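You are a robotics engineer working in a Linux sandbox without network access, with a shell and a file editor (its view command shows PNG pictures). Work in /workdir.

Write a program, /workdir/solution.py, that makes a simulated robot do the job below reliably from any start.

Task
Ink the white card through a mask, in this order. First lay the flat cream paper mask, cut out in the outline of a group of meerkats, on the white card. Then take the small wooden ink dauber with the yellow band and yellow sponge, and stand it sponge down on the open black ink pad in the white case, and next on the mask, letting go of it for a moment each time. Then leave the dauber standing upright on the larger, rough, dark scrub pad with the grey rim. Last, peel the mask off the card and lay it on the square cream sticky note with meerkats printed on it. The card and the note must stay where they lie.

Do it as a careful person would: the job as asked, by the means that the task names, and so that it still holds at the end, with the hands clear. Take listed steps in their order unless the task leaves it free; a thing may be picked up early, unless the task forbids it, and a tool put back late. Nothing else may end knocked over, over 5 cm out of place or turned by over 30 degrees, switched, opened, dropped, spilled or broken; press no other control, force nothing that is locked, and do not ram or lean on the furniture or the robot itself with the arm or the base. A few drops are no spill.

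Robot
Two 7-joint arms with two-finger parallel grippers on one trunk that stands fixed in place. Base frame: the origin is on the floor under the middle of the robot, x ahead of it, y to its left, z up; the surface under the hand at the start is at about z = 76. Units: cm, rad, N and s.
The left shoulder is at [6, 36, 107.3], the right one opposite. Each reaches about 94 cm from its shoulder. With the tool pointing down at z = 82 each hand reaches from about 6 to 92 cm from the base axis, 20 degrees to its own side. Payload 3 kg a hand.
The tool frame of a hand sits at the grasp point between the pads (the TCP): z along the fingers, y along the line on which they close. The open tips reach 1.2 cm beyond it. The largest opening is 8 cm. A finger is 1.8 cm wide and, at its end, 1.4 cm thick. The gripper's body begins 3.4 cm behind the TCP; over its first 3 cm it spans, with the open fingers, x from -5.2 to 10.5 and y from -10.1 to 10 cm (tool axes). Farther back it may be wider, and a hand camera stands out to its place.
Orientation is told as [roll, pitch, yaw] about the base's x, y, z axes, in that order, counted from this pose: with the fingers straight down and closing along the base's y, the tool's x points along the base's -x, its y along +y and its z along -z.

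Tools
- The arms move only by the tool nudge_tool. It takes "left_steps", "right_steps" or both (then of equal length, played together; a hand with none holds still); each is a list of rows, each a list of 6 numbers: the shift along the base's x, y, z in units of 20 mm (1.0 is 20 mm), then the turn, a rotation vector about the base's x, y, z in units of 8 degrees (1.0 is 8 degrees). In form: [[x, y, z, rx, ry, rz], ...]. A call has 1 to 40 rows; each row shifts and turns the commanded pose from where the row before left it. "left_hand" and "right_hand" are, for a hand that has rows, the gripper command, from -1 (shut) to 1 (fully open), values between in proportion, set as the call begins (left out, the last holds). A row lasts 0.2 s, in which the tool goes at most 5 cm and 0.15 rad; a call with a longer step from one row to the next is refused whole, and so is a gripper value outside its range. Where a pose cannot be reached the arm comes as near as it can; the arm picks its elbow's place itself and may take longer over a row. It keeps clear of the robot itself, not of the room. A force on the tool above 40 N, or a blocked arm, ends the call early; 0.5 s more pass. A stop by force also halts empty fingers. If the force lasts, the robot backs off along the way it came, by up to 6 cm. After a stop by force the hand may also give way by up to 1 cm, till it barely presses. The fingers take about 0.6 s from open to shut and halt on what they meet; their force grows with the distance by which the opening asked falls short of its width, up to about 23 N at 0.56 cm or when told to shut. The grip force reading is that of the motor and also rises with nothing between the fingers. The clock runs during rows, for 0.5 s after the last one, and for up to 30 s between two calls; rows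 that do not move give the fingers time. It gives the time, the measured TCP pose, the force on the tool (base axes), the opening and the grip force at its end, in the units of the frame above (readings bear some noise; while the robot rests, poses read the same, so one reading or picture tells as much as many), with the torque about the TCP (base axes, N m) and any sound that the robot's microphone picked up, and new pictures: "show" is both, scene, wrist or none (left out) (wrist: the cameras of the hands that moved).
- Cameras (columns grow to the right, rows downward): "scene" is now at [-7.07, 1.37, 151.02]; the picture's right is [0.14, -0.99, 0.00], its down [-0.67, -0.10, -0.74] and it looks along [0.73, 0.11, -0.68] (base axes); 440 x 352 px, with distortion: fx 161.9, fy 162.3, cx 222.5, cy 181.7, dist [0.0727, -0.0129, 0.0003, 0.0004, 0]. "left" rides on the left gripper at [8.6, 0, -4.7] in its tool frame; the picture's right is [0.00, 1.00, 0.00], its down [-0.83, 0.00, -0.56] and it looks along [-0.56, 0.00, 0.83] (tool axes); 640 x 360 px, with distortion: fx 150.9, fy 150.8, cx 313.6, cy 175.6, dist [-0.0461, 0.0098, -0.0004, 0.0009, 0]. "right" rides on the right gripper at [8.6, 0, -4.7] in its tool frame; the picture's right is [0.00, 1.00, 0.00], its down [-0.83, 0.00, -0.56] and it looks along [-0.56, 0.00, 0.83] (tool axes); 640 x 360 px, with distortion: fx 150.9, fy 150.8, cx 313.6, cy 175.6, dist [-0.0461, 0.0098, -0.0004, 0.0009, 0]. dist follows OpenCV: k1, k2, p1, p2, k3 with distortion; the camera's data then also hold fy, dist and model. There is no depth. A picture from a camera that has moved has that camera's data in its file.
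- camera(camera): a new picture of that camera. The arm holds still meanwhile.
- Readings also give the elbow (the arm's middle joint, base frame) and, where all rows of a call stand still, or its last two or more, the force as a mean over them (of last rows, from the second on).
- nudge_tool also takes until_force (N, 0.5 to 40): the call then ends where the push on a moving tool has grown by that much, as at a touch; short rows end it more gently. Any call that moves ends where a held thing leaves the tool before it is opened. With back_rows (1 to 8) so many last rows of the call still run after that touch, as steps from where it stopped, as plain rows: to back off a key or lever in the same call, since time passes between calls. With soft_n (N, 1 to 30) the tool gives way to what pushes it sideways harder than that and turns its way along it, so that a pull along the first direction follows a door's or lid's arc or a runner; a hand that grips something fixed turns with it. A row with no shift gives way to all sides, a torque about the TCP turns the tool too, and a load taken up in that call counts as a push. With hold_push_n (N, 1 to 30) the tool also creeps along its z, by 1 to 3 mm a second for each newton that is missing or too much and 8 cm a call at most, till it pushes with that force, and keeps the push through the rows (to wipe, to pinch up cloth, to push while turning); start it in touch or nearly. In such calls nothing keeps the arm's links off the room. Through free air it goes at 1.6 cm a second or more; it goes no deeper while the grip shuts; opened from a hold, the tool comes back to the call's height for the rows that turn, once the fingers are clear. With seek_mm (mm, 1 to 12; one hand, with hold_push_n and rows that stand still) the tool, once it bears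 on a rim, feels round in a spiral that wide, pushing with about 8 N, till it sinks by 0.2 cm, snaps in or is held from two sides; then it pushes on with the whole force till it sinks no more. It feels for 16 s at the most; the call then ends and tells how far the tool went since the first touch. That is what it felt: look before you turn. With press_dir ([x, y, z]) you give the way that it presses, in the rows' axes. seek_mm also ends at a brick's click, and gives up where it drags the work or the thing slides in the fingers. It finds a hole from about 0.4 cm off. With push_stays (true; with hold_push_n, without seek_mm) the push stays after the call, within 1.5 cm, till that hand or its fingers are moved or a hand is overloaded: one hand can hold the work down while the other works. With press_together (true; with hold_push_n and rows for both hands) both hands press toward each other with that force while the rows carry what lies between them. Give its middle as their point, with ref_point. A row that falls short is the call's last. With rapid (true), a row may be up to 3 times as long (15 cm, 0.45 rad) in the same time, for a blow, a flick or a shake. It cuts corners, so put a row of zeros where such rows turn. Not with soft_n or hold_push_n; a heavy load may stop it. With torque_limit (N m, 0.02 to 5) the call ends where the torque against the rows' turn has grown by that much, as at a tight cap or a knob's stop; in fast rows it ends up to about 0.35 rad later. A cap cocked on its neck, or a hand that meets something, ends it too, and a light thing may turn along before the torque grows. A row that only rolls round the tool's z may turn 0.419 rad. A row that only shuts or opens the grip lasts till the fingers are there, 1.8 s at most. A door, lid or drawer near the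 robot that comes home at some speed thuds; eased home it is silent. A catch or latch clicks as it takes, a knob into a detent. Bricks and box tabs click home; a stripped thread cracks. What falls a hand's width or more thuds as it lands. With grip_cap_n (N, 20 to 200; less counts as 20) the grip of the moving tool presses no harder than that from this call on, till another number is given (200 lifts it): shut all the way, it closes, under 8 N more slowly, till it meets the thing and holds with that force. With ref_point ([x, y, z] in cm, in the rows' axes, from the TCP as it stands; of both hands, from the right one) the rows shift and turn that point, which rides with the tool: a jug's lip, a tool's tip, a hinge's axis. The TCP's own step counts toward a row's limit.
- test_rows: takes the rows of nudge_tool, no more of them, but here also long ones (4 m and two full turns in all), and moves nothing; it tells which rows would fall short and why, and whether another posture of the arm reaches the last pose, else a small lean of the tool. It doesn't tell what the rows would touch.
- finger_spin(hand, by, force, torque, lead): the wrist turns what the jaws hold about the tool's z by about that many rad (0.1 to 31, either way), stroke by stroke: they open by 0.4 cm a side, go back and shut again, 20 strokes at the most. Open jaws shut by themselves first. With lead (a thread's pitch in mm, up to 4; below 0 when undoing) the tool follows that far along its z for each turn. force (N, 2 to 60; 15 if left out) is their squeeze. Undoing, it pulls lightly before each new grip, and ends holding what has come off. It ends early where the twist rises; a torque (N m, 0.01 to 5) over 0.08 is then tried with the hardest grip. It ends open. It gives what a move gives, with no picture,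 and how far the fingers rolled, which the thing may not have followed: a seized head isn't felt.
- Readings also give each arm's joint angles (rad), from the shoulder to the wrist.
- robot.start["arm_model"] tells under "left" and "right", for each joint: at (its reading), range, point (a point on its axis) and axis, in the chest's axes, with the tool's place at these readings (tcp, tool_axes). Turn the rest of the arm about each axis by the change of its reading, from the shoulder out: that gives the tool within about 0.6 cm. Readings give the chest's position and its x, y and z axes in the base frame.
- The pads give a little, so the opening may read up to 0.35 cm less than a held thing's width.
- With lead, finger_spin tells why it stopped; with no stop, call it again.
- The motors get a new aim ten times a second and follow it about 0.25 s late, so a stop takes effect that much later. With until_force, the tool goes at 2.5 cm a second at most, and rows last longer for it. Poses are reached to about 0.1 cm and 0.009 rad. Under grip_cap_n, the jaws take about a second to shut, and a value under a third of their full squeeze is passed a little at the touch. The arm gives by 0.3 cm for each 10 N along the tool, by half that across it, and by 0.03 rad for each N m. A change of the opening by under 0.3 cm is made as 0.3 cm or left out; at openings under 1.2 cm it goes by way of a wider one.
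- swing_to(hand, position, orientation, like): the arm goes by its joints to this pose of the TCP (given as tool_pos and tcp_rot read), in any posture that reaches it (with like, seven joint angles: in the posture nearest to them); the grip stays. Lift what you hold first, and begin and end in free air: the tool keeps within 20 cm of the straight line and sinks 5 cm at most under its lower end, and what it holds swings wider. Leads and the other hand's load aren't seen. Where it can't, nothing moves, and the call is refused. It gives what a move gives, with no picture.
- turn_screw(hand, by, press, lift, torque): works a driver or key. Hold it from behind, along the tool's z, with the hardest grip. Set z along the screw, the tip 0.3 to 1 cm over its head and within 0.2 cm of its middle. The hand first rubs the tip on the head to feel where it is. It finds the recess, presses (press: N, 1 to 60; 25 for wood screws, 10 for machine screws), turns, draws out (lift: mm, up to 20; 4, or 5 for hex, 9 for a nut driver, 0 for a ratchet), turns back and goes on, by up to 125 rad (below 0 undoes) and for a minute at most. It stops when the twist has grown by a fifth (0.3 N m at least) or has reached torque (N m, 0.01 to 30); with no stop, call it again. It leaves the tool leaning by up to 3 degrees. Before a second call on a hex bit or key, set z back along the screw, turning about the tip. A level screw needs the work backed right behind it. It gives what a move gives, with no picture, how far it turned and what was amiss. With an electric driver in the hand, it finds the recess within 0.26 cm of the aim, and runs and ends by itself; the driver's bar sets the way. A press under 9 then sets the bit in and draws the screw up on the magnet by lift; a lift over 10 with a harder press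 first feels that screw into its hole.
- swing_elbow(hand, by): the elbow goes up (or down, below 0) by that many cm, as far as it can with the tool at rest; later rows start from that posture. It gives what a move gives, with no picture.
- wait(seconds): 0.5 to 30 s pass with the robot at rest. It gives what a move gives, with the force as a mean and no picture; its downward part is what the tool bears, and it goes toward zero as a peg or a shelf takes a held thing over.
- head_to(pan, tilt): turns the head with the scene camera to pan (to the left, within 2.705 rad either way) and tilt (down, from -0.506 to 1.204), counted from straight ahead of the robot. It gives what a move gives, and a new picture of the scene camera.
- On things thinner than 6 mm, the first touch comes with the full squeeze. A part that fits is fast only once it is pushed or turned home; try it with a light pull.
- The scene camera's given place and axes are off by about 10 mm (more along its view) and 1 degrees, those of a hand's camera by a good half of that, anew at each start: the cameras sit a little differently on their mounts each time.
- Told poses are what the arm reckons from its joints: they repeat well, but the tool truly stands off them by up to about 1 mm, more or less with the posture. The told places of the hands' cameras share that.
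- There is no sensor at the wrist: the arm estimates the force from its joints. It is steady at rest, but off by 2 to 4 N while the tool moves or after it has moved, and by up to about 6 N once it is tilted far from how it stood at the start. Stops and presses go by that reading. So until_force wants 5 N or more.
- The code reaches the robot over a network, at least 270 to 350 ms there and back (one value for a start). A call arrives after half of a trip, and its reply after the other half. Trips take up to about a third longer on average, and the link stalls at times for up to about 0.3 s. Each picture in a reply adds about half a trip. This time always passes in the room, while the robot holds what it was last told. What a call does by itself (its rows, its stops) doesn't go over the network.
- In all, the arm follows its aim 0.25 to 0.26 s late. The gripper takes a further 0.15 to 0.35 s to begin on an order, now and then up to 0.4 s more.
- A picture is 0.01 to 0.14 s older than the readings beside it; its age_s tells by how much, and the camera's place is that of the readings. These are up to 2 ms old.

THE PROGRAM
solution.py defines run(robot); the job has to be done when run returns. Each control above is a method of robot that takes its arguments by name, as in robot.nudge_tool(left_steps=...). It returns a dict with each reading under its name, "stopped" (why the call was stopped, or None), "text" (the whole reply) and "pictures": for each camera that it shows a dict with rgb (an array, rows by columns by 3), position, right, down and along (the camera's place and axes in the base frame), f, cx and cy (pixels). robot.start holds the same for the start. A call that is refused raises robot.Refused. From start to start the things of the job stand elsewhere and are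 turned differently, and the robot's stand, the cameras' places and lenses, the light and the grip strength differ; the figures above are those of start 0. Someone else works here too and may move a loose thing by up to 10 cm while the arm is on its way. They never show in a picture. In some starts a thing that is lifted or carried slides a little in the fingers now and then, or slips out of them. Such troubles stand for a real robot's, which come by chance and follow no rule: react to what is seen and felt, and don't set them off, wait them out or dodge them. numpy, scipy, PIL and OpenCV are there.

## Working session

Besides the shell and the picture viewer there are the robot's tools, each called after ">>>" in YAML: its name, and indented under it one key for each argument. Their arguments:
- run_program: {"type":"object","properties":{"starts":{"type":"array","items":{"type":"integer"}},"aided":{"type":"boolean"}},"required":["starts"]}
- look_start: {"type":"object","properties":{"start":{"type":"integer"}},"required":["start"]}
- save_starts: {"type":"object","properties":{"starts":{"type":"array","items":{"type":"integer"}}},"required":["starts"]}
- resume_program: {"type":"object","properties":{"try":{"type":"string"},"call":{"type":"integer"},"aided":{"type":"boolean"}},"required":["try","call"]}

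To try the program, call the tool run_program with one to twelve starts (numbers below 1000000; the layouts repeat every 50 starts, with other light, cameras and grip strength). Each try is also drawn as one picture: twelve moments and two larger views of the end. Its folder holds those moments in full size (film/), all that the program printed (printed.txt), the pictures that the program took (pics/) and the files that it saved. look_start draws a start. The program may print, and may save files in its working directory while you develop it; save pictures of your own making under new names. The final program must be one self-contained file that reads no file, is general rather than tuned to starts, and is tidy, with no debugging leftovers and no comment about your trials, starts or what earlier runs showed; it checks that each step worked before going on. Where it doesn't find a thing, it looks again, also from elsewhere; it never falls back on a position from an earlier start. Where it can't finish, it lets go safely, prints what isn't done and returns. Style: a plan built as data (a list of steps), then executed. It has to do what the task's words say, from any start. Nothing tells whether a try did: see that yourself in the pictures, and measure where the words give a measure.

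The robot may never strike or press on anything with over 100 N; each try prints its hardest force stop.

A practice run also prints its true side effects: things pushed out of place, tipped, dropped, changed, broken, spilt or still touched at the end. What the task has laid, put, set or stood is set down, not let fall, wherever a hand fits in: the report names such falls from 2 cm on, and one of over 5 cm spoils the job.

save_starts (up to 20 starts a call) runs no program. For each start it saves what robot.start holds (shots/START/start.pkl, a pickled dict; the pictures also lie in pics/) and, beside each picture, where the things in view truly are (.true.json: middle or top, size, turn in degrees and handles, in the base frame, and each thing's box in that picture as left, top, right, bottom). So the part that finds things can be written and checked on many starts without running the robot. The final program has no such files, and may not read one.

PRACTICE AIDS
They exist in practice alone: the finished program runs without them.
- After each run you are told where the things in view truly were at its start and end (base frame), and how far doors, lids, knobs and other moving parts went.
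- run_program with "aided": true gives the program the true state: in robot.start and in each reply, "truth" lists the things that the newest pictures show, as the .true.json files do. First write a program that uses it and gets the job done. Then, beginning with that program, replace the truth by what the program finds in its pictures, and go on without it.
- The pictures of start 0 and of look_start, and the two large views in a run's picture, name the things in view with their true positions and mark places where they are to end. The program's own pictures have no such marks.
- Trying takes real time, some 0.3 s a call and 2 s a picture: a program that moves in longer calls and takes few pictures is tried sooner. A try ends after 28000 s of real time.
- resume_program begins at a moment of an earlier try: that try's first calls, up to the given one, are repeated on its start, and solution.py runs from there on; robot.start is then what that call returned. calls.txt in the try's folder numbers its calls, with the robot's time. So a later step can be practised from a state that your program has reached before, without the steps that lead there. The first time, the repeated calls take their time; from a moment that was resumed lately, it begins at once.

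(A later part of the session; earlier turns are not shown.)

>>> run_program:
  starts: [90,91,92,93,94,95,96,97,98,99]
  aided: true

```text
start 90: the program ran to its end; ended at 528 s after 256 calls; force stops 0; side effects: none; picture: runs/110_start90/film.png
truly, at the start (base frame, cm): flat meerkat mask middle [46.4, 0.0, 76.0], its own corners [[45.0, 3.4, 76.0], [45.0, -3.4, 76.0], [48.9, -1.2, 76.0], [49.1, -0.1, 76.0]], 100% lying open; white stamped card middle [60.9, 5.6, 76.3], its own corners [[55.8, 11.9, 76.3], [55.8, -0.8, 76.3], [66.0, -0.8, 76.3], [66.0, 11.9, 76.3]], 100% lying open; yellow ink dauber middle [49.7, -31.2, 78.5], turned 83.0 degrees; black ink pad middle [74.3, -16.2, 77.7], turned -84.0 degrees; stamp scrub pad middle [30.4, 2.0, 76.7], turned -80.0 degrees; stamped sticky note middle [58.8, -9.3, 76.5], its own corners [[55.0, -5.5, 76.3], [55.0, -13.1, 76.3], [62.6, -13.0, 76.8], [62.5, -5.4, 76.8]], 100% lying open; cream card middle [56.5, -46.0, 76.0], its own corners [[52.5, -41.0, 76.0], [53.1, -51.4, 76.0], [60.5, -51.0, 76.0], [59.9, -40.6, 76.0]], 100% lying open; meerkat stamp middle [74.1, 9.4, 78.3], turned -87.0 degrees; lid of the red ink pad middle [69.7, -45.0, 77.7], turned to -0.0 degrees (shut 0.0, open 170.0); large acrylic block middle [74.8, 8.9, 77.1], turned -86.0 degrees; red ink pad middle [70.0, -45.0, 76.7], turned -90.0 degrees; grid paper pad middle [66.7, -2.1, 76.1], turned -90.0 degrees; ink pad lid middle [74.3, -16.2, 76.7], turned -84.0 degrees; blue card middle [56.0, -60.0, 76.0], its own corners [[52.7, -54.5, 76.0], [51.9, -65.0, 76.0], [59.3, -65.5, 76.0], [60.1, -55.0, 76.0]], 100% lying open; lid of the blue ink pad middle [69.7, -60.0, 77.7], turned to -0.0 degrees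 (shut 0.0, open 170.0); blue ink pad middle [70.0, -60.0, 76.7], turned -90.0 degrees
truly, at the end (base frame, cm): flat meerkat mask middle [58.1, -9.5, 76.5], its own corners [[56.5, -6.2, 76.3], [57.1, -13.0, 76.3], [59.5, -10.5, 77.4], [59.5, -9.4, 77.4]], 100% lying open; white stamped card middle [61.2, 5.6, 76.3], its own corners [[56.0, 11.9, 76.3], [56.1, -0.8, 76.3], [66.3, -0.7, 76.3], [66.2, 12.0, 76.3]], 100% lying open; yellow ink dauber middle [30.5, 2.1, 79.9], turned 80.0 degrees; black ink pad middle [74.4, -16.1, 77.7], turned -84.0 degrees; stamp scrub pad middle [30.4, 2.0, 76.7], turned -80.0 degrees; stamped sticky note middle [58.8, -9.3, 76.3], its own corners [[55.0, -5.5, 76.3], [55.1, -13.1, 76.3], [62.7, -13.0, 76.3], [62.6, -5.4, 76.3]], 100% lying open; cream card middle [56.5, -46.0, 76.0], its own corners [[52.5, -41.0, 76.0], [53.1, -51.4, 76.0], [60.5, -51.0, 76.0], [59.9, -40.6, 76.0]], 100% lying open; blue card middle [56.0, -60.0, 76.0], its own corners [[52.7, -54.5, 76.0], [51.9, -65.0, 76.0], [59.3, -65.5, 76.0], [60.1, -55.0, 76.0]], 100% lying open; lid of the red ink pad middle [69.7, -45.0, 77.7], turned to -0.0 degrees (shut 0.0, open 170.0); red ink pad middle [70.0, -45.0, 76.7], turned -90.0 degrees; red cap middle [74.0, 50.0, 77.6], turned -90.0 degrees; blue cap middle [76.0, 43.0, 77.6], turned -90.0 degrees; red ink cube middle [74.0, 50.0, 76.8], turned -90.0 degrees; blue ink cube middle [76.0, 43.0, 76.8], turned -90.0 degrees; lid of the blue ink pad middle [69.7, -60.0, 77.7], turned to -0.0 degrees (shut 0.0, open 170.0); blue ink pad middle [70.0, -60.0, 76.7], turned -90.0 degrees
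truly, parts that move: lid of the red ink pad turns from 0 (shut) to 170 (open) degrees: -0 at the start, -0 to -0 on the way, -0 at the end; lid of the blue ink pad turns from 0 (shut) to 170 (open) degrees: -0 at the start, -0 to -0 on the way, -0 at the end

start 91: the program ran to its end; ended at 500 s after 256 calls; force stops 0; side effects: none; picture: runs/110_start91/film.png
truly, at the start (base frame, cm): flat meerkat mask middle [46.4, -5.0, 76.0], its own corners [[45.0, -1.6, 76.0], [45.0, -8.4, 76.0], [48.9, -6.2, 76.0], [49.1, -5.1, 76.0]], 100% lying open; white stamped card middle [60.9, 0.5, 76.3], its own corners [[55.8, 6.9, 76.3], [55.8, -5.8, 76.3], [66.0, -5.8, 76.3], [66.0, 6.9, 76.3]], 100% lying open; yellow ink dauber middle [36.2, -19.8, 78.5], turned -37.0 degrees; black ink pad middle [74.3, -21.2, 77.7], turned -84.0 degrees; stamp scrub pad middle [36.8, 11.7, 76.7], turned -73.0 degrees; stamped sticky note middle [58.8, -14.3, 76.5], its own corners [[55.0, -10.5, 76.3], [55.0, -18.1, 76.3], [62.6, -18.1, 76.8], [62.5, -10.5, 76.8]], 100% lying open; ink pad lid middle [74.3, -21.2, 76.7], turned -84.0 degrees; lid of the red ink pad middle [69.7, -50.0, 77.7], turned to -0.0 degrees (shut 0.0, open 170.0); cream card middle [56.5, -51.0, 76.0], its own corners [[52.5, -46.0, 76.0], [53.1, -56.4, 76.0], [60.5, -56.1, 76.0], [59.9, -45.6, 76.0]], 100% lying open; red ink pad middle [70.0, -50.0, 76.7], turned -90.0 degrees; meerkat stamp middle [74.1, 4.4, 78.3], turned -87.0 degrees; grid paper pad middle [66.7, -7.1, 76.1], turned -90.0 degrees; large acrylic block middle [74.8, 3.9, 77.1], turned -86.0 degrees; blue cap middle [76.0, 38.0, 77.6], turned -90.0 degrees; blue ink cube middle [76.0, 38.0, 76.8], turned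 -90.0 degrees; wooden sun stamp middle [87.5, -47.0, 77.2], turned -86.0 degrees
truly, at the end (base frame, cm): flat meerkat mask middle [58.4, -14.3, 76.5], its own corners [[57.0, -11.0, 76.3], [57.3, -17.7, 76.3], [59.6, -15.4, 77.4], [59.5, -14.3, 77.3]], 100% lying open; white stamped card middle [61.2, 0.5, 76.3], its own corners [[56.1, 6.9, 76.3], [56.1, -5.8, 76.3], [66.2, -5.8, 76.3], [66.3, 6.9, 76.3]], 100% lying open; yellow ink dauber middle [36.8, 11.9, 79.9], turned -45.0 degrees; black ink pad middle [74.4, -21.2, 77.7], turned -84.0 degrees; stamp scrub pad middle [36.8, 11.7, 76.7], turned -73.0 degrees; stamped sticky note middle [58.8, -14.3, 76.3], its own corners [[55.0, -10.5, 76.3], [55.1, -18.1, 76.3], [62.6, -18.1, 76.3], [62.6, -10.5, 76.3]], 100% lying open; cream card middle [56.5, -51.0, 76.0], its own corners [[52.5, -46.0, 76.0], [53.1, -56.4, 76.0], [60.5, -56.1, 76.0], [59.9, -45.6, 76.0]], 100% lying open; disc magnet middle [59.0, 58.6, 77.4], turned -90.0 degrees; lid of the red ink pad middle [69.7, -50.0, 77.7], turned to -0.0 degrees (shut 0.0, open 170.0); red ink pad middle [70.0, -50.0, 76.7], turned -90.0 degrees; blue card middle [56.0, -65.0, 76.0], its own corners [[52.7, -59.5, 76.0], [51.9, -70.0, 76.0], [59.3, -70.5, 76.0], [60.0, -60.0, 76.0]], 100% lying open; red cap middle [74.0, 45.0, 77.6], turned -90.0 degrees; red ink cube middle [74.0, 45.0, 76.8], turned -90.0 degrees; blue cap middle [76.0, 38.0, 77.6], turned -90.0 degrees; blue ink cube middle [76.0, 38.0, 76.8], turned -90.0 degrees; stamping press middle [65.5, 65.0, 77.3], turned -90.0 degrees
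truly, parts that move: lid of the red ink pad turns from 0 (shut) to 170 (open) degrees: -0 at the start, -0 to -0 on the way, -0 at the end; lid of the blue ink pad turns from 0 (shut) to 170 (open) degrees: -0 at the start, -0 to -0 on the way, -0 at the end

start 92: the program ran to its end; ended at 580 s after 287 calls; force stops 0; side effects: none; picture: runs/110_start92/film.png
truly, at the start (base frame, cm): flat meerkat mask middle [41.4, 5.0, 76.0], its own corners [[40.0, 8.4, 76.0], [40.0, 1.6, 76.0], [43.9, 3.8, 76.0], [44.1, 4.9, 76.0]], 100% lying open; white stamped card middle [55.9, 10.6, 76.3], its own corners [[50.8, 16.9, 76.3], [50.8, 4.2, 76.3], [61.0, 4.2, 76.3], [61.0, 16.9, 76.3]], 100% lying open; yellow ink dauber middle [24.3, -26.9, 78.5], turned -88.0 degrees; black ink pad middle [69.3, -11.2, 77.7], turned -84.0 degrees; stamp scrub pad middle [38.3, 38.2, 76.7], turned -61.0 degrees; stamped sticky note middle [53.8, -4.3, 76.5], its own corners [[50.0, -0.5, 76.3], [50.0, -8.1, 76.3], [57.6, -8.0, 76.8], [57.5, -0.4, 76.8]], 100% lying open; meerkat stamp middle [69.1, 14.4, 78.3], turned -87.0 degrees; large acrylic block middle [69.8, 13.9, 77.1], turned -86.0 degrees; cream card middle [51.5, -41.0, 76.0], its own corners [[47.5, -36.0, 76.0], [48.1, -46.4, 76.0], [55.5, -46.0, 76.0], [54.9, -35.6, 76.0]], 100% lying open; lid of the red ink pad middle [64.7, -40.0, 77.7], turned to -0.0 degrees (shut 0.0, open 170.0); ink pad lid middle [69.3, -11.2, 76.7], turned -84.0 degrees; red ink pad middle [65.0, -40.0, 76.7], turned -90.0 degrees; grid paper pad middle [61.7, 2.9, 76.1], turned -90.0 degrees; blue cap middle [71.0, 48.0, 77.6], turned -90.0 degrees; blue ink cube middle [71.0, 48.0, 76.8], turned -90.0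 degrees; small acrylic block middle [87.0, 25.0, 76.8], turned -95.0 degrees
truly, at the end (base frame, cm): flat meerkat mask middle [53.1, -4.2, 76.5], its own corners [[51.5, -0.9, 76.3], [52.1, -7.7, 76.3], [54.7, -5.2, 77.5], [54.6, -4.1, 77.5]], 100% lying open; white stamped card middle [56.0, 10.6, 76.3], its own corners [[51.0, 16.9, 76.3], [51.0, 4.2, 76.3], [61.1, 4.2, 76.3], [61.1, 16.9, 76.3]], 100% lying open; yellow ink dauber middle [38.2, 38.3, 79.9], turned 93.0 degrees; black ink pad middle [69.4, -11.1, 77.7], turned -84.0 degrees; stamp scrub pad middle [38.3, 38.2, 76.7], turned -61.0 degrees; stamped sticky note middle [53.8, -4.3, 76.3], its own corners [[50.0, -0.5, 76.3], [50.1, -8.1, 76.3], [57.6, -8.0, 76.3], [57.6, -0.4, 76.3]], 100% lying open; cream card middle [51.5, -41.0, 76.0], its own corners [[47.5, -36.0, 76.0], [48.1, -46.4, 76.0], [55.5, -46.0, 76.0], [54.9, -35.6, 76.0]], 100% lying open; blue card middle [51.0, -55.0, 76.0], its own corners [[47.7, -49.5, 76.0], [46.9, -60.0, 76.0], [54.3, -60.5, 76.0], [55.1, -50.0, 76.0]], 100% lying open; lid of the red ink pad middle [64.7, -40.0, 77.7], turned to -0.0 degrees (shut 0.0, open 170.0); red ink pad middle [65.0, -40.0, 76.7], turned -90.0 degrees; lid of the blue ink pad middle [64.7, -55.0, 77.7], turned to -0.0 degrees (shut 0.0, open 170.0); blue ink pad middle [65.0, -55.0, 76.7], turned -90.0 degrees; blue cap middle [71.0, 48.0, 77.6], turned -90.0 degrees; blue ink cube middle [71.0, 48.0, 76.8], turned -90.0 degrees; red cap middle [69.0, 55.0, 77.6], turned -90.0 degrees; red ink cube middle [69.0, 55.0, 76.8], turned -90.0 degrees
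truly, parts that move: lid of the red ink pad turns from 0 (shut) to 170 (open) degrees: -0 at the start, -0 to -0 on the way, -0 at the end; lid of the blue ink pad turns from 0 (shut) to 170 (open) degrees: -0 at the start, -0 to -0 on the way, -0 at the end

start 93: the program ran to its end; ended at 579 s after 294 calls; force stops 0; side effects: none; picture: runs/110_start93/film.png
truly, at the start (base frame, cm): flat meerkat mask middle [41.4, 0.0, 76.0], its own corners [[40.0, 3.4, 76.0], [40.0, -3.4, 76.0], [43.9, -1.2, 76.0], [44.1, -0.1, 76.0]], 100% lying open; white stamped card middle [55.9, 5.6, 76.3], its own corners [[50.8, 11.9, 76.3], [50.8, -0.8, 76.3], [61.0, -0.8, 76.3], [61.0, 11.9, 76.3]], 100% lying open; yellow ink dauber middle [42.8, -26.7, 78.5], turned 96.0 degrees; black ink pad middle [69.3, -16.2, 77.7], turned -84.0 degrees; stamp scrub pad middle [30.2, 16.2, 76.7], turned 87.0 degrees; stamped sticky note middle [53.8, -9.3, 76.5], its own corners [[50.0, -5.5, 76.3], [50.0, -13.1, 76.3], [57.6, -13.0, 76.8], [57.5, -5.4, 76.8]], 100% lying open; meerkat stamp middle [69.1, 9.4, 78.3], turned -87.0 degrees; large acrylic block middle [69.8, 8.9, 77.1], turned -86.0 degrees; grid paper pad middle [61.7, -2.1, 76.1], turned -90.0 degrees; ink pad lid middle [69.3, -16.2, 76.7], turned -84.0 degrees; lid of the red ink pad middle [64.7, -45.0, 77.7], turned to -0.0 degrees (shut 0.0, open 170.0); red ink pad middle [65.0, -45.0, 76.7], turned -90.0 degrees; cream card middle [51.5, -46.0, 76.0], its own corners [[47.5, -41.0, 76.0], [48.1, -51.4, 76.0], [55.5, -51.0, 76.0], [54.9, -40.6, 76.0]], 100% lying open; wooden sun stamp middle [82.5, -42.0, 77.2], turned -86.0 degrees; birthday cling stamp middle [87.5, -23.0,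 76.2], turned -88.0 degrees; star cling stamp middle [87.6, -13.5, 76.2], turned -100.0 degrees
truly, at the end (base frame, cm): flat meerkat mask middle [53.4, -9.6, 76.5], its own corners [[51.8, -6.3, 76.3], [52.5, -13.0, 76.3], [54.7, -10.7, 77.5], [54.6, -9.6, 77.6]], 100% lying open; white stamped card middle [56.1, 5.6, 76.3], its own corners [[51.0, 11.9, 76.3], [51.0, -0.8, 76.3], [61.2, -0.8, 76.3], [61.1, 11.9, 76.3]], 100% lying open; yellow ink dauber middle [30.1, 16.4, 79.9], turned -32.0 degrees; black ink pad middle [69.4, -16.1, 77.7], turned -84.0 degrees; stamp scrub pad middle [30.2, 16.2, 76.7], turned 87.0 degrees; stamped sticky note middle [53.8, -9.3, 76.3], its own corners [[50.0, -5.5, 76.3], [50.1, -13.1, 76.3], [57.6, -13.0, 76.3], [57.6, -5.4, 76.3]], 100% lying open; cream card middle [51.5, -46.0, 76.0], its own corners [[47.5, -41.0, 76.0], [48.1, -51.4, 76.0], [55.5, -51.0, 76.0], [54.9, -40.6, 76.0]], 100% lying open; lid of the red ink pad middle [64.7, -45.0, 77.7], turned to -0.0 degrees (shut 0.0, open 170.0); red ink pad middle [65.0, -45.0, 76.7], turned -90.0 degrees; blue card middle [51.0, -60.0, 76.0], its own corners [[47.7, -54.5, 76.0], [46.9, -65.0, 76.0], [54.3, -65.5, 76.0], [55.1, -55.0, 76.0]], 100% lying open; blue cap middle [71.0, 43.0, 77.6], turned -90.0 degrees; red cap middle [69.0, 50.0, 77.6], turned -90.0 degrees; blue ink cube middle [71.0, 43.0, 76.8], turned -90.0 degrees; red ink cube middle [69.0, 50.0, 76.8], turned -90.0 degrees; lid of the blue ink pad middle [64.7, -60.0, 77.7], turned to -0.0 degrees (shut 0.0, open 170.0); blue ink pad middle [65.0, -60.0, 76.7], turned -90.0 degrees
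truly, parts that move: lid of the red ink pad turns from 0 (shut) to 170 (open) degrees: -0 at the start, -0 to -0 on the way, -0 at the end; lid of the blue ink pad turns from 0 (shut) to 170 (open) degrees: -0 at the start, -0 to -0 on the way, -0 at the end

start 94: the program ran to its end; ended at 621 s after 302 calls; force stops 0; side effects: none; picture: runs/110_start94/film.png
truly, at the start (base frame, cm): flat meerkat mask middle [41.4, 0.0, 76.0], its own corners [[40.0, 3.4, 76.0], [40.0, -3.4, 76.0], [43.9, -1.2, 76.0], [44.1, -0.1, 76.0]], 100% lying open; white stamped card middle [55.9, 5.5, 76.3], its own corners [[50.8, 11.9, 76.3], [50.8, -0.8, 76.3], [61.0, -0.8, 76.3], [61.0, 11.9, 76.3]], 100% lying open; yellow ink dauber middle [32.5, -12.0, 78.5], turned -141.0 degrees; black ink pad middle [69.3, -16.2, 77.7], turned -84.0 degrees; stamp scrub pad middle [30.0, 34.1, 76.7], turned 126.0 degrees; stamped sticky note middle [53.8, -9.3, 76.5], its own corners [[50.0, -5.5, 76.3], [50.0, -13.1, 76.3], [57.6, -13.1, 76.8], [57.5, -5.5, 76.8]], 100% lying open; meerkat stamp middle [69.1, 9.4, 78.3], turned -87.0 degrees; large acrylic block middle [69.8, 8.9, 77.1], turned -86.0 degrees; cream card middle [51.5, -46.0, 76.0], its own corners [[47.5, -41.0, 76.0], [48.1, -51.4, 76.0], [55.5, -51.1, 76.0], [54.9, -40.6, 76.0]], 100% lying open; ink pad lid middle [69.3, -16.2, 76.7], turned -84.0 degrees; grid paper pad middle [61.7, -2.1, 76.1], turned -90.0 degrees; lid of the red ink pad middle [64.7, -45.0, 77.7], turned to -0.0 degrees (shut 0.0, open 170.0); red ink pad middle [65.0, -45.0, 76.7], turned -90.0 degrees; blue cap middle [71.0, 43.0, 77.6], turned -90.0 degrees; blue ink cube middle [71.0, 43.0, 76.8], turned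 -90.0 degrees; small acrylic block middle [87.0, 20.0, 76.8], turned -95.0 degrees
truly, at the end (base frame, cm): flat meerkat mask middle [53.3, -9.4, 76.5], its own corners [[51.8, -6.1, 76.3], [52.1, -12.8, 76.3], [54.4, -10.5, 77.4], [54.4, -9.4, 77.4]], 100% lying open; white stamped card middle [56.1, 5.5, 76.3], its own corners [[51.0, 11.9, 76.3], [51.0, -0.8, 76.3], [61.2, -0.8, 76.3], [61.2, 11.9, 76.3]], 100% lying open; yellow ink dauber middle [30.1, 34.2, 79.9], turned 135.0 degrees; black ink pad middle [69.2, -16.2, 77.7], turned -84.0 degrees; stamp scrub pad middle [30.0, 34.1, 76.7], turned 126.0 degrees; stamped sticky note middle [53.8, -9.3, 76.3], its own corners [[50.0, -5.5, 76.3], [50.1, -13.1, 76.3], [57.6, -13.1, 76.3], [57.6, -5.5, 76.3]], 100% lying open; cream card middle [51.5, -46.0, 76.0], its own corners [[47.5, -41.0, 76.0], [48.1, -51.4, 76.0], [55.5, -51.1, 76.0], [54.9, -40.6, 76.0]], 100% lying open; lid of the red ink pad middle [64.7, -45.0, 77.7], turned to -0.0 degrees (shut 0.0, open 170.0); red ink pad middle [65.0, -45.0, 76.7], turned -90.0 degrees; blue card middle [51.0, -60.0, 76.0], its own corners [[47.7, -54.5, 76.0], [46.9, -65.0, 76.0], [54.3, -65.5, 76.0], [55.0, -55.0, 76.0]], 100% lying open; blue cap middle [71.0, 43.0, 77.6], turned -90.0 degrees; red cap middle [69.0, 50.0, 77.6], turned -90.0 degrees; blue ink cube middle [71.0, 43.0, 76.8], turned -90.0 degrees; red ink cube middle [69.0, 50.0, 76.8], turned -90.0 degrees; lid of the blue ink pad middle [64.7, -60.0, 77.7], turned to -0.0 degrees (shut 0.0, open 170.0); blue ink pad middle [65.0, -60.0, 76.7], turned -90.0 degrees
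truly, parts that move: lid of the red ink pad turns from 0 (shut) to 170 (open) degrees: -0 at the start, -0 to -0 on the way, -0 at the end; lid of the blue ink pad turns from 0 (shut) to 170 (open) degrees: -0 at the start, -0 to -0 on the way, -0 at the end

start 95: the program ran to its end; ended at 636 s after 303 calls; force stops 0; side effects: none; picture: runs/110_start95/film.png
truly, at the start (base frame, cm): flat meerkat mask middle [46.4, -5.0, 76.0], its own corners [[45.0, -1.6, 76.0], [45.0, -8.4, 76.0], [48.9, -6.2, 76.0], [49.1, -5.1, 76.0]], 100% lying open; white stamped card middle [60.9, 0.5, 76.3], its own corners [[55.8, 6.9, 76.3], [55.8, -5.8, 76.3], [66.0, -5.8, 76.3], [66.0, 6.9, 76.3]], 100% lying open; yellow ink dauber middle [35.0, -30.1, 78.5], turned 151.0 degrees; black ink pad middle [74.3, -21.2, 77.7], turned -84.0 degrees; stamp scrub pad middle [45.0, 39.1, 76.7], turned 141.0 degrees; stamped sticky note middle [58.8, -14.3, 76.5], its own corners [[55.0, -10.5, 76.3], [55.0, -18.1, 76.3], [62.6, -18.1, 76.8], [62.5, -10.5, 76.8]], 100% lying open; ink pad lid middle [74.3, -21.2, 76.7], turned -84.0 degrees; lid of the red ink pad middle [69.7, -50.0, 77.7], turned to -0.0 degrees (shut 0.0, open 170.0); meerkat stamp middle [74.1, 4.4, 78.3], turned -87.0 degrees; red ink pad middle [70.0, -50.0, 76.7], turned -90.0 degrees; cream card middle [56.5, -51.0, 76.0], its own corners [[52.5, -46.0, 76.0], [53.1, -56.4, 76.0], [60.5, -56.1, 76.0], [59.9, -45.6, 76.0]], 100% lying open; blue cap middle [76.0, 38.0, 77.6], turned -90.0 degrees; large acrylic block middle [74.8, 3.9, 77.1], turned -86.0 degrees; blue ink cube middle [76.0, 38.0, 76.8], turned -90.0 degrees; grid paper pad middle [66.7, -7.1, 76.1], turned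 -90.0 degrees; red cap middle [74.0, 45.0, 77.6], turned -90.0 degrees
truly, at the end (base frame, cm): flat meerkat mask middle [58.6, -14.3, 76.5], its own corners [[57.1, -10.9, 76.3], [57.4, -17.7, 76.3], [59.7, -15.4, 77.5], [59.7, -14.3, 77.4]], 100% lying open; white stamped card middle [61.0, 0.5, 76.3], its own corners [[56.0, 6.9, 76.3], [55.9, -5.8, 76.3], [66.0, -5.9, 76.3], [66.2, 6.8, 76.3]], 100% lying open; yellow ink dauber middle [45.1, 39.2, 79.9], turned -42.0 degrees; black ink pad middle [74.4, -21.0, 77.7], turned -84.0 degrees; stamp scrub pad middle [45.0, 39.1, 76.7], turned 141.0 degrees; stamped sticky note middle [58.8, -14.3, 76.3], its own corners [[55.0, -10.5, 76.3], [55.1, -18.1, 76.3], [62.6, -18.1, 76.3], [62.6, -10.5, 76.3]], 100% lying open; cream card middle [56.5, -51.0, 76.0], its own corners [[52.5, -46.0, 76.0], [53.1, -56.4, 76.0], [60.5, -56.1, 76.0], [59.9, -45.6, 76.0]], 100% lying open; disc magnet middle [56.3, 58.6, 77.4], turned -90.0 degrees; disc magnet middle [59.0, 58.6, 77.4], turned -90.0 degrees; lid of the red ink pad middle [69.7, -50.0, 77.7], turned to -0.0 degrees (shut 0.0, open 170.0); red ink pad middle [70.0, -50.0, 76.7], turned -90.0 degrees; blue card middle [56.0, -65.0, 76.0], its own corners [[52.7, -59.5, 76.0], [51.9, -70.0, 76.0], [59.3, -70.5, 76.0], [60.0, -60.0, 76.0]], 100% lying open; red cap middle [74.0, 45.0, 77.6], turned -90.0 degrees; red ink cube middle [74.0, 45.0, 76.8], turned -90.0 degrees; blue cap middle [76.0, 38.0, 77.6], turned -90.0 degrees; blue ink cube middle [76.0, 38.0, 76.8], turned -90.0 degrees
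truly, parts that move: lid of the red ink pad turns from 0 (shut) to 170 (open) degrees: -0 at the start, -0 to -0 on the way, -0 at the end; lid of the blue ink pad turns from 0 (shut) to 170 (open) degrees: -0 at the start, -0 to -0 on the way, -0 at the end; lid of the stamping press turns from 0 (shut) to 112 (open) degrees: 112 at the start, 112 to 112 on the way, 112 at the end
stand the dauber on the ink pad: the dauber slipped out of the fingers

start 96: the program ran to its end; ended at 615 s after 303 calls; force stops 0; side effects: none; picture: runs/110_start96/film.png
truly, at the start (base frame, cm): flat meerkat mask middle [46.4, -5.0, 76.0], its own corners [[45.0, -1.6, 76.0], [45.0, -8.4, 76.0], [48.9, -6.2, 76.0], [49.1, -5.1, 76.0]], 100% lying open; white stamped card middle [60.9, 0.5, 76.3], its own corners [[55.8, 6.9, 76.3], [55.8, -5.8, 76.3], [66.0, -5.8, 76.3], [66.0, 6.9, 76.3]], 100% lying open; yellow ink dauber middle [37.3, -24.9, 78.5], turned 50.0 degrees; black ink pad middle [74.3, -21.2, 77.7], turned -84.0 degrees; stamp scrub pad middle [32.7, 0.6, 76.7], turned 8.0 degrees; stamped sticky note middle [58.8, -14.3, 76.5], its own corners [[55.0, -10.5, 76.3], [55.0, -18.1, 76.3], [62.6, -18.1, 76.8], [62.5, -10.5, 76.8]], 100% lying open; cream card middle [56.5, -51.0, 76.0], its own corners [[52.5, -46.0, 76.0], [53.1, -56.4, 76.0], [60.5, -56.1, 76.0], [59.9, -45.6, 76.0]], 100% lying open; lid of the red ink pad middle [69.7, -50.0, 77.7], turned to -0.0 degrees (shut 0.0, open 170.0); red ink pad middle [70.0, -50.0, 76.7], turned -90.0 degrees; ink pad lid middle [74.3, -21.2, 76.7], turned -84.0 degrees; blue card middle [56.0, -65.0, 76.0], its own corners [[52.7, -59.5, 76.0], [51.9, -70.0, 76.0], [59.3, -70.5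, 76.0], [60.0, -60.0, 76.0]], 100% lying open; lid of the blue ink pad middle [69.7, -65.0, 77.7], turned to -0.0 degrees (shut 0.0, open 170.0); blue ink pad middle [70.0, -65.0, 76.7], turned -90.0 degrees; wooden sun stamp middle [87.5, -47.0, 77.2], turned -86.0 degrees; grid paper pad middle [66.7, -7.1, 76.1], turned -90.0 degrees; wooden tree stamp middle [87.5, -54.8, 77.2], turned -96.0 degrees
truly, at the end (base frame, cm): flat meerkat mask middle [58.0, -14.4, 76.5], its own corners [[56.6, -11.1, 76.3], [56.9, -17.8, 76.3], [59.5, -15.5, 77.4], [59.5, -14.4, 77.4]], 100% lying open; white stamped card middle [61.1, 0.4, 76.3], its own corners [[56.0, 6.8, 76.3], [56.0, -5.9, 76.3], [66.2, -5.9, 76.3], [66.2, 6.8, 76.3]], 100% lying open; yellow ink dauber middle [32.8, 0.8, 79.9], turned 40.0 degrees; black ink pad middle [74.5, -21.1, 77.7], turned -84.0 degrees; stamp scrub pad middle [32.7, 0.6, 76.7], turned 8.0 degrees; stamped sticky note middle [58.8, -14.3, 76.3], its own corners [[55.0, -10.5, 76.3], [55.1, -18.1, 76.3], [62.6, -18.1, 76.3], [62.6, -10.5, 76.3]], 100% lying open; cream card middle [56.5, -51.0, 76.0], its own corners [[52.5, -46.0, 76.0], [53.1, -56.4, 76.0], [60.5, -56.1, 76.0], [59.9, -45.6, 76.0]], 100% lying open; disc magnet middle [59.0, 58.6, 77.4], turned -90.0 degrees; lid of the red ink pad middle [69.7, -50.0, 77.7], turned to -0.0 degrees (shut 0.0, open 170.0); red ink pad middle [70.0, -50.0, 76.7], turned -90.0 degrees; blue card middle [56.0, -65.0, 76.0], its own corners [[52.7, -59.5, 76.0], [51.9, -70.0, 76.0], [59.3, -70.5, 76.0], [60.0, -60.0, 76.0]], 100% lying open; red cap middle [74.0, 45.0, 77.6], turned -90.0 degrees; red ink cube middle [74.0, 45.0, 76.8], turned -90.0 degrees; blue cap middle [76.0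, 38.0, 77.6], turned -90.0 degrees; blue ink cube middle [76.0, 38.0, 76.8], turned -90.0 degrees; stamping press middle [65.5, 65.0, 77.3], turned -90.0 degrees
truly, parts that move: lid of the red ink pad turns from 0 (shut) to 170 (open) degrees: -0 at the start, -0 to -0 on the way, -0 at the end; lid of the blue ink pad turns from 0 (shut) to 170 (open) degrees: -0 at the start, -0 to -0 on the way, -0 at the end

start 97: the program ran to its end; ended at 663 s after 334 calls; force stops 0; side effects: none; picture: runs/110_start97/film.png
truly, at the start (base frame, cm): flat meerkat mask middle [41.4, 0.0, 76.0], its own corners [[40.0, 3.4, 76.0], [40.0, -3.4, 76.0], [43.9, -1.2, 76.0], [44.1, -0.1, 76.0]], 100% lying open; white stamped card middle [55.9, 5.6, 76.3], its own corners [[50.8, 11.9, 76.3], [50.8, -0.8, 76.3], [61.0, -0.8, 76.3], [61.0, 11.9, 76.3]], 100% lying open; yellow ink dauber middle [38.9, 9.3, 78.5], turned 134.0 degrees; black ink pad middle [69.3, -16.2, 77.7], turned -84.0 degrees; stamp scrub pad middle [35.3, 36.7, 76.7], turned -7.0 degrees; stamped sticky note middle [53.8, -9.3, 76.5], its own corners [[50.0, -5.5, 76.3], [50.0, -13.1, 76.3], [57.6, -13.0, 76.8], [57.5, -5.4, 76.8]], 100% lying open; ink pad lid middle [69.3, -16.2, 76.7], turned -84.0 degrees; grid paper pad middle [61.7, -2.1, 76.1], turned -90.0 degrees; blue cap middle [71.0, 43.0, 77.6], turned -90.0 degrees; blue ink cube middle [71.0, 43.0, 76.8], turned -90.0 degrees; red cap middle [69.0, 50.0, 77.6], turned -90.0 degrees; red ink cube middle [69.0, 50.0, 76.8], turned -90.0 degrees; meerkat stamp middle [69.1, 9.4, 78.3], turned -87.0 degrees; star cling stamp middle [87.6, -13.5, 76.2], turned -100.0 degrees; large acrylic block middle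 [69.8, 8.9, 77.1], turned -86.0 degrees; birthday cling stamp middle [87.5, -23.0, 76.2], turned -88.0 degrees
truly, at the end (base frame, cm): flat meerkat mask middle [53.6, -9.4, 76.5], its own corners [[52.2, -6.1, 76.3], [52.5, -12.8, 76.3], [54.8, -10.5, 77.6], [54.8, -9.4, 77.6]], 100% lying open; white stamped card middle [55.9, 5.5, 76.3], its own corners [[50.8, 11.8, 76.3], [50.9, -0.9, 76.3], [61.1, -0.8, 76.3], [61.0, 11.9, 76.3]], 100% lying open; yellow ink dauber middle [35.4, 36.7, 79.9], turned 49.0 degrees; black ink pad middle [69.4, -16.2, 77.7], turned -84.0 degrees; stamp scrub pad middle [35.3, 36.7, 76.7], turned -7.0 degrees; stamped sticky note middle [53.8, -9.3, 76.3], its own corners [[50.0, -5.5, 76.3], [50.1, -13.1, 76.3], [57.6, -13.1, 76.3], [57.6, -5.5, 76.3]], 100% lying open; cream card middle [51.5, -46.0, 76.0], its own corners [[47.5, -41.0, 76.0], [48.1, -51.4, 76.0], [55.5, -51.0, 76.0], [54.9, -40.6, 76.0]], 100% lying open; lid of the red ink pad middle [64.7, -45.0, 77.7], turned to -0.0 degrees (shut 0.0, open 170.0); red ink pad middle [65.0, -45.0, 76.7], turned -90.0 degrees; blue card middle [51.0, -60.0, 76.0], its own corners [[47.7, -54.5, 76.0], [46.9, -65.0, 76.0], [54.3, -65.5, 76.0], [55.1, -55.0, 76.0]], 100% lying open; blue cap middle [71.0, 43.0, 77.6], turned -90.0 degrees; red cap middle [69.0, 50.0, 77.6], turned -90.0 degrees; blue ink cube middle [71.0, 43.0, 76.8], turned -90.0 degrees; red ink cube middle [69.0, 50.0, 76.8], turned -90.0 degrees; lid of the blue ink pad middle [64.7, -60.0, 77.7], turned to -0.0 degrees (shut 0.0, open 170.0); blue ink pad middle [65.0, -60.0, 76.7], turned -90.0 degrees
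truly, parts that move: lid of the red ink pad turns from 0 (shut) to 170 (open) degrees: -0 at the start, -0 to -0 on the way, -0 at the end; lid of the blue ink pad turns from 0 (shut) to 170 (open) degrees: -0 at the start, -0 to -0 on the way, -0 at the end

start 98: the program ran to its end; ended at 542 s after 274 calls; force stops 0; side effects: none; picture: runs/110_start98/film.png
truly, at the start (base frame, cm): flat meerkat mask middle [46.4, 5.0, 76.0], its own corners [[45.0, 8.4, 76.0], [45.0, 1.6, 76.0], [48.9, 3.8, 76.0], [49.1, 4.9, 76.0]], 100% lying open; white stamped card middle [60.9, 10.5, 76.3], its own corners [[55.8, 16.9, 76.3], [55.8, 4.2, 76.3], [66.0, 4.2, 76.3], [66.0, 16.9, 76.3]], 100% lying open; yellow ink dauber middle [51.7, -30.7, 78.5], turned 116.0 degrees; black ink pad middle [74.3, -11.2, 77.7], turned -84.0 degrees; stamp scrub pad middle [57.8, 41.8, 76.7], turned 45.0 degrees; stamped sticky note middle [58.8, -4.3, 76.5], its own corners [[55.0, -0.5, 76.3], [55.0, -8.1, 76.3], [62.6, -8.1, 76.8], [62.5, -0.5, 76.8]], 100% lying open; lid of the red ink pad middle [69.7, -40.0, 77.7], turned to -0.0 degrees (shut 0.0, open 170.0); red ink pad middle [70.0, -40.0, 76.7], turned -90.0 degrees; ink pad lid middle [74.3, -11.2, 76.7], turned -84.0 degrees; cream card middle [56.5, -41.0, 76.0], its own corners [[52.5, -36.0, 76.0], [53.1, -46.4, 76.0], [60.5, -46.1, 76.0], [59.9, -35.6, 76.0]], 100% lying open; meerkat stamp middle [74.1, 14.4, 78.3], turned -87.0 degrees; large acrylic block middle [74.8, 13.9, 77.1], turned -86.0 degrees; grid paper pad middle [66.7, 2.9, 76.1], turned -90.0 degrees; wooden sun stamp middle [87.5, -37.0, 77.2], turned -86.0 degrees; blue cap middle [76.0, 48.0, 77.6], turned -90.0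 degrees; lid of the blue ink pad middle [69.7, -55.0, 77.7], turned to -0.0 degrees (shut 0.0, open 170.0)
truly, at the end (base frame, cm): flat meerkat mask middle [58.6, -4.4, 76.5], its own corners [[57.2, -1.1, 76.3], [57.6, -7.8, 76.3], [59.6, -5.4, 77.6], [59.6, -4.4, 77.5]], 100% lying open; white stamped card middle [61.1, 10.5, 76.3], its own corners [[56.1, 16.9, 76.3], [56.0, 4.2, 76.3], [66.2, 4.2, 76.3], [66.2, 16.9, 76.3]], 100% lying open; yellow ink dauber middle [57.9, 41.9, 79.9], turned 120.0 degrees; black ink pad middle [74.4, -11.2, 77.7], turned -84.0 degrees; stamp scrub pad middle [57.8, 41.8, 76.7], turned 45.0 degrees; stamped sticky note middle [58.8, -4.3, 76.3], its own corners [[55.0, -0.5, 76.3], [55.1, -8.1, 76.3], [62.6, -8.1, 76.3], [62.6, -0.5, 76.3]], 100% lying open; cream card middle [56.5, -41.0, 76.0], its own corners [[52.5, -36.0, 76.0], [53.1, -46.4, 76.0], [60.5, -46.1, 76.0], [59.9, -35.6, 76.0]], 100% lying open; blue card middle [56.0, -55.0, 76.0], its own corners [[52.7, -49.5, 76.0], [51.9, -60.0, 76.0], [59.3, -60.5, 76.0], [60.0, -50.0, 76.0]], 100% lying open; lid of the red ink pad middle [69.7, -40.0, 77.7], turned to -0.0 degrees (shut 0.0, open 170.0); red ink pad middle [70.0, -40.0, 76.7], turned -90.0 degrees; lid of the blue ink pad middle [69.7, -55.0, 77.7], turned to -0.0 degrees (shut 0.0, open 170.0); blue ink pad middle [70.0, -55.0, 76.7], turned -90.0 degrees; blue cap middle [76.0, 48.0, 77.6], turned -90.0 degrees; pink card middle [56.5, -69.5, 76.0], its own corners [[52.6, -64.4, 76.0], [53.0, -74.9, 76.0], [60.4, -74.6, 76.0], [60.0, -64.1, 76.0]], 100% lying open; blue ink cube middle [76.0, 48.0, 76.8], turned -90.0 degrees; red cap middle [74.0, 55.0, 77.6], turned -90.0 degrees
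truly, parts that move: lid of the red ink pad turns from 0 (shut) to 170 (open) degrees: -0 at the start, -0 to -0 on the way, -0 at the end; lid of the blue ink pad turns from 0 (shut) to 170 (open) degrees: -0 at the start, -0 to -0 on the way, -0 at the end

start 99: the program ran to its end; ended at 562 s after 274 calls; force stops 0; side effects: none; picture: runs/110_start99/film.png
truly, at the start (base frame, cm): flat meerkat mask middle [41.4, 0.0, 76.0], its own corners [[40.0, 3.4, 76.0], [40.0, -3.4, 76.0], [43.9, -1.2, 76.0], [44.1, -0.1, 76.0]], 100% lying open; white stamped card middle [55.9, 5.6, 76.3], its own corners [[50.8, 11.9, 76.3], [50.8, -0.8, 76.3], [61.0, -0.8, 76.3], [61.0, 11.9, 76.3]], 100% lying open; yellow ink dauber middle [34.3, -32.0, 78.5], turned -32.0 degrees; black ink pad middle [69.3, -16.2, 77.7], turned -84.0 degrees; stamp scrub pad middle [56.1, 25.6, 76.7], turned -177.0 degrees; stamped sticky note middle [53.8, -9.3, 76.5], its own corners [[50.0, -5.5, 76.3], [50.0, -13.1, 76.3], [57.6, -13.0, 76.8], [57.5, -5.4, 76.8]], 100% lying open; meerkat stamp middle [69.1, 9.4, 78.3], turned -87.0 degrees; large acrylic block middle [69.8, 8.9, 77.1], turned -86.0 degrees; grid paper pad middle [61.7, -2.1, 76.1], turned -90.0 degrees; lid of the red ink pad middle [64.7, -45.0, 77.7], turned to -0.0 degrees (shut 0.0, open 170.0); red ink pad middle [65.0, -45.0, 76.7], turned -90.0 degrees; ink pad lid middle [69.3, -16.2, 76.7], turned -84.0 degrees; cream card middle [51.5, -46.0, 76.0], its own corners [[47.5, -41.0, 76.0], [48.1, -51.4, 76.0], [55.5, -51.0, 76.0], [54.9, -40.6, 76.0]], 100% lying open; wooden sun stamp middle [82.5, -42.0, 77.2], turned -86.0 degrees; small acrylic block middle [87.0, 20.0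, 76.8], turned -95.0 degrees; blue cap middle [71.0, 43.0, 77.6], turned -90.0 degrees
truly, at the end (base frame, cm): flat meerkat mask middle [53.1, -9.5, 76.5], its own corners [[51.6, -6.2, 76.3], [52.1, -12.9, 76.3], [54.5, -10.5, 77.4], [54.5, -9.4, 77.3]], 100% lying open; white stamped card middle [56.1, 5.6, 76.3], its own corners [[51.0, 11.9, 76.3], [51.0, -0.8, 76.3], [61.2, -0.8, 76.3], [61.2, 11.9, 76.3]], 100% lying open; yellow ink dauber middle [56.1, 25.9, 79.9], turned -133.0 degrees; black ink pad middle [69.4, -16.2, 77.7], turned -84.0 degrees; stamp scrub pad middle [56.1, 25.6, 76.7], turned -177.0 degrees; stamped sticky note middle [53.8, -9.3, 76.3], its own corners [[50.0, -5.5, 76.3], [50.1, -13.1, 76.3], [57.6, -13.0, 76.3], [57.6, -5.4, 76.3]], 100% lying open; cream card middle [51.5, -46.0, 76.0], its own corners [[47.5, -41.0, 76.0], [48.1, -51.4, 76.0], [55.5, -51.0, 76.0], [54.9, -40.6, 76.0]], 100% lying open; lid of the red ink pad middle [64.7, -45.0, 77.7], turned to -0.0 degrees (shut 0.0, open 170.0); red ink pad middle [65.0, -45.0, 76.7], turned -90.0 degrees; blue card middle [51.0, -60.0, 76.0], its own corners [[47.7, -54.5, 76.0], [46.9, -65.0, 76.0], [54.3, -65.5, 76.0], [55.1, -55.0, 76.0]], 100% lying open; blue cap middle [71.0, 43.0, 77.6], turned -90.0 degrees; red cap middle [69.0, 50.0, 77.6], turned -90.0 degrees; blue ink cube middle [71.0, 43.0, 76.8], turned -90.0 degrees; red ink cube middle [69.0, 50.0, 76.8], turned -90.0 degrees; lid of the blue ink pad middle [64.7, -60.0, 77.7], turned to -0.0 degrees (shut 0.0, open 170.0); blue ink pad middle [65.0, -60.0, 76.7], turned -90.0 degrees
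truly, parts that move: lid of the red ink pad turns from 0 (shut) to 170 (open) degrees: -0 at the start, -0 to -0 on the way, -0 at the end; lid of the blue ink pad turns from 0 (shut) to 170 (open) degrees: -0 at the start, -0 to -0 on the way, -0 at the end
```

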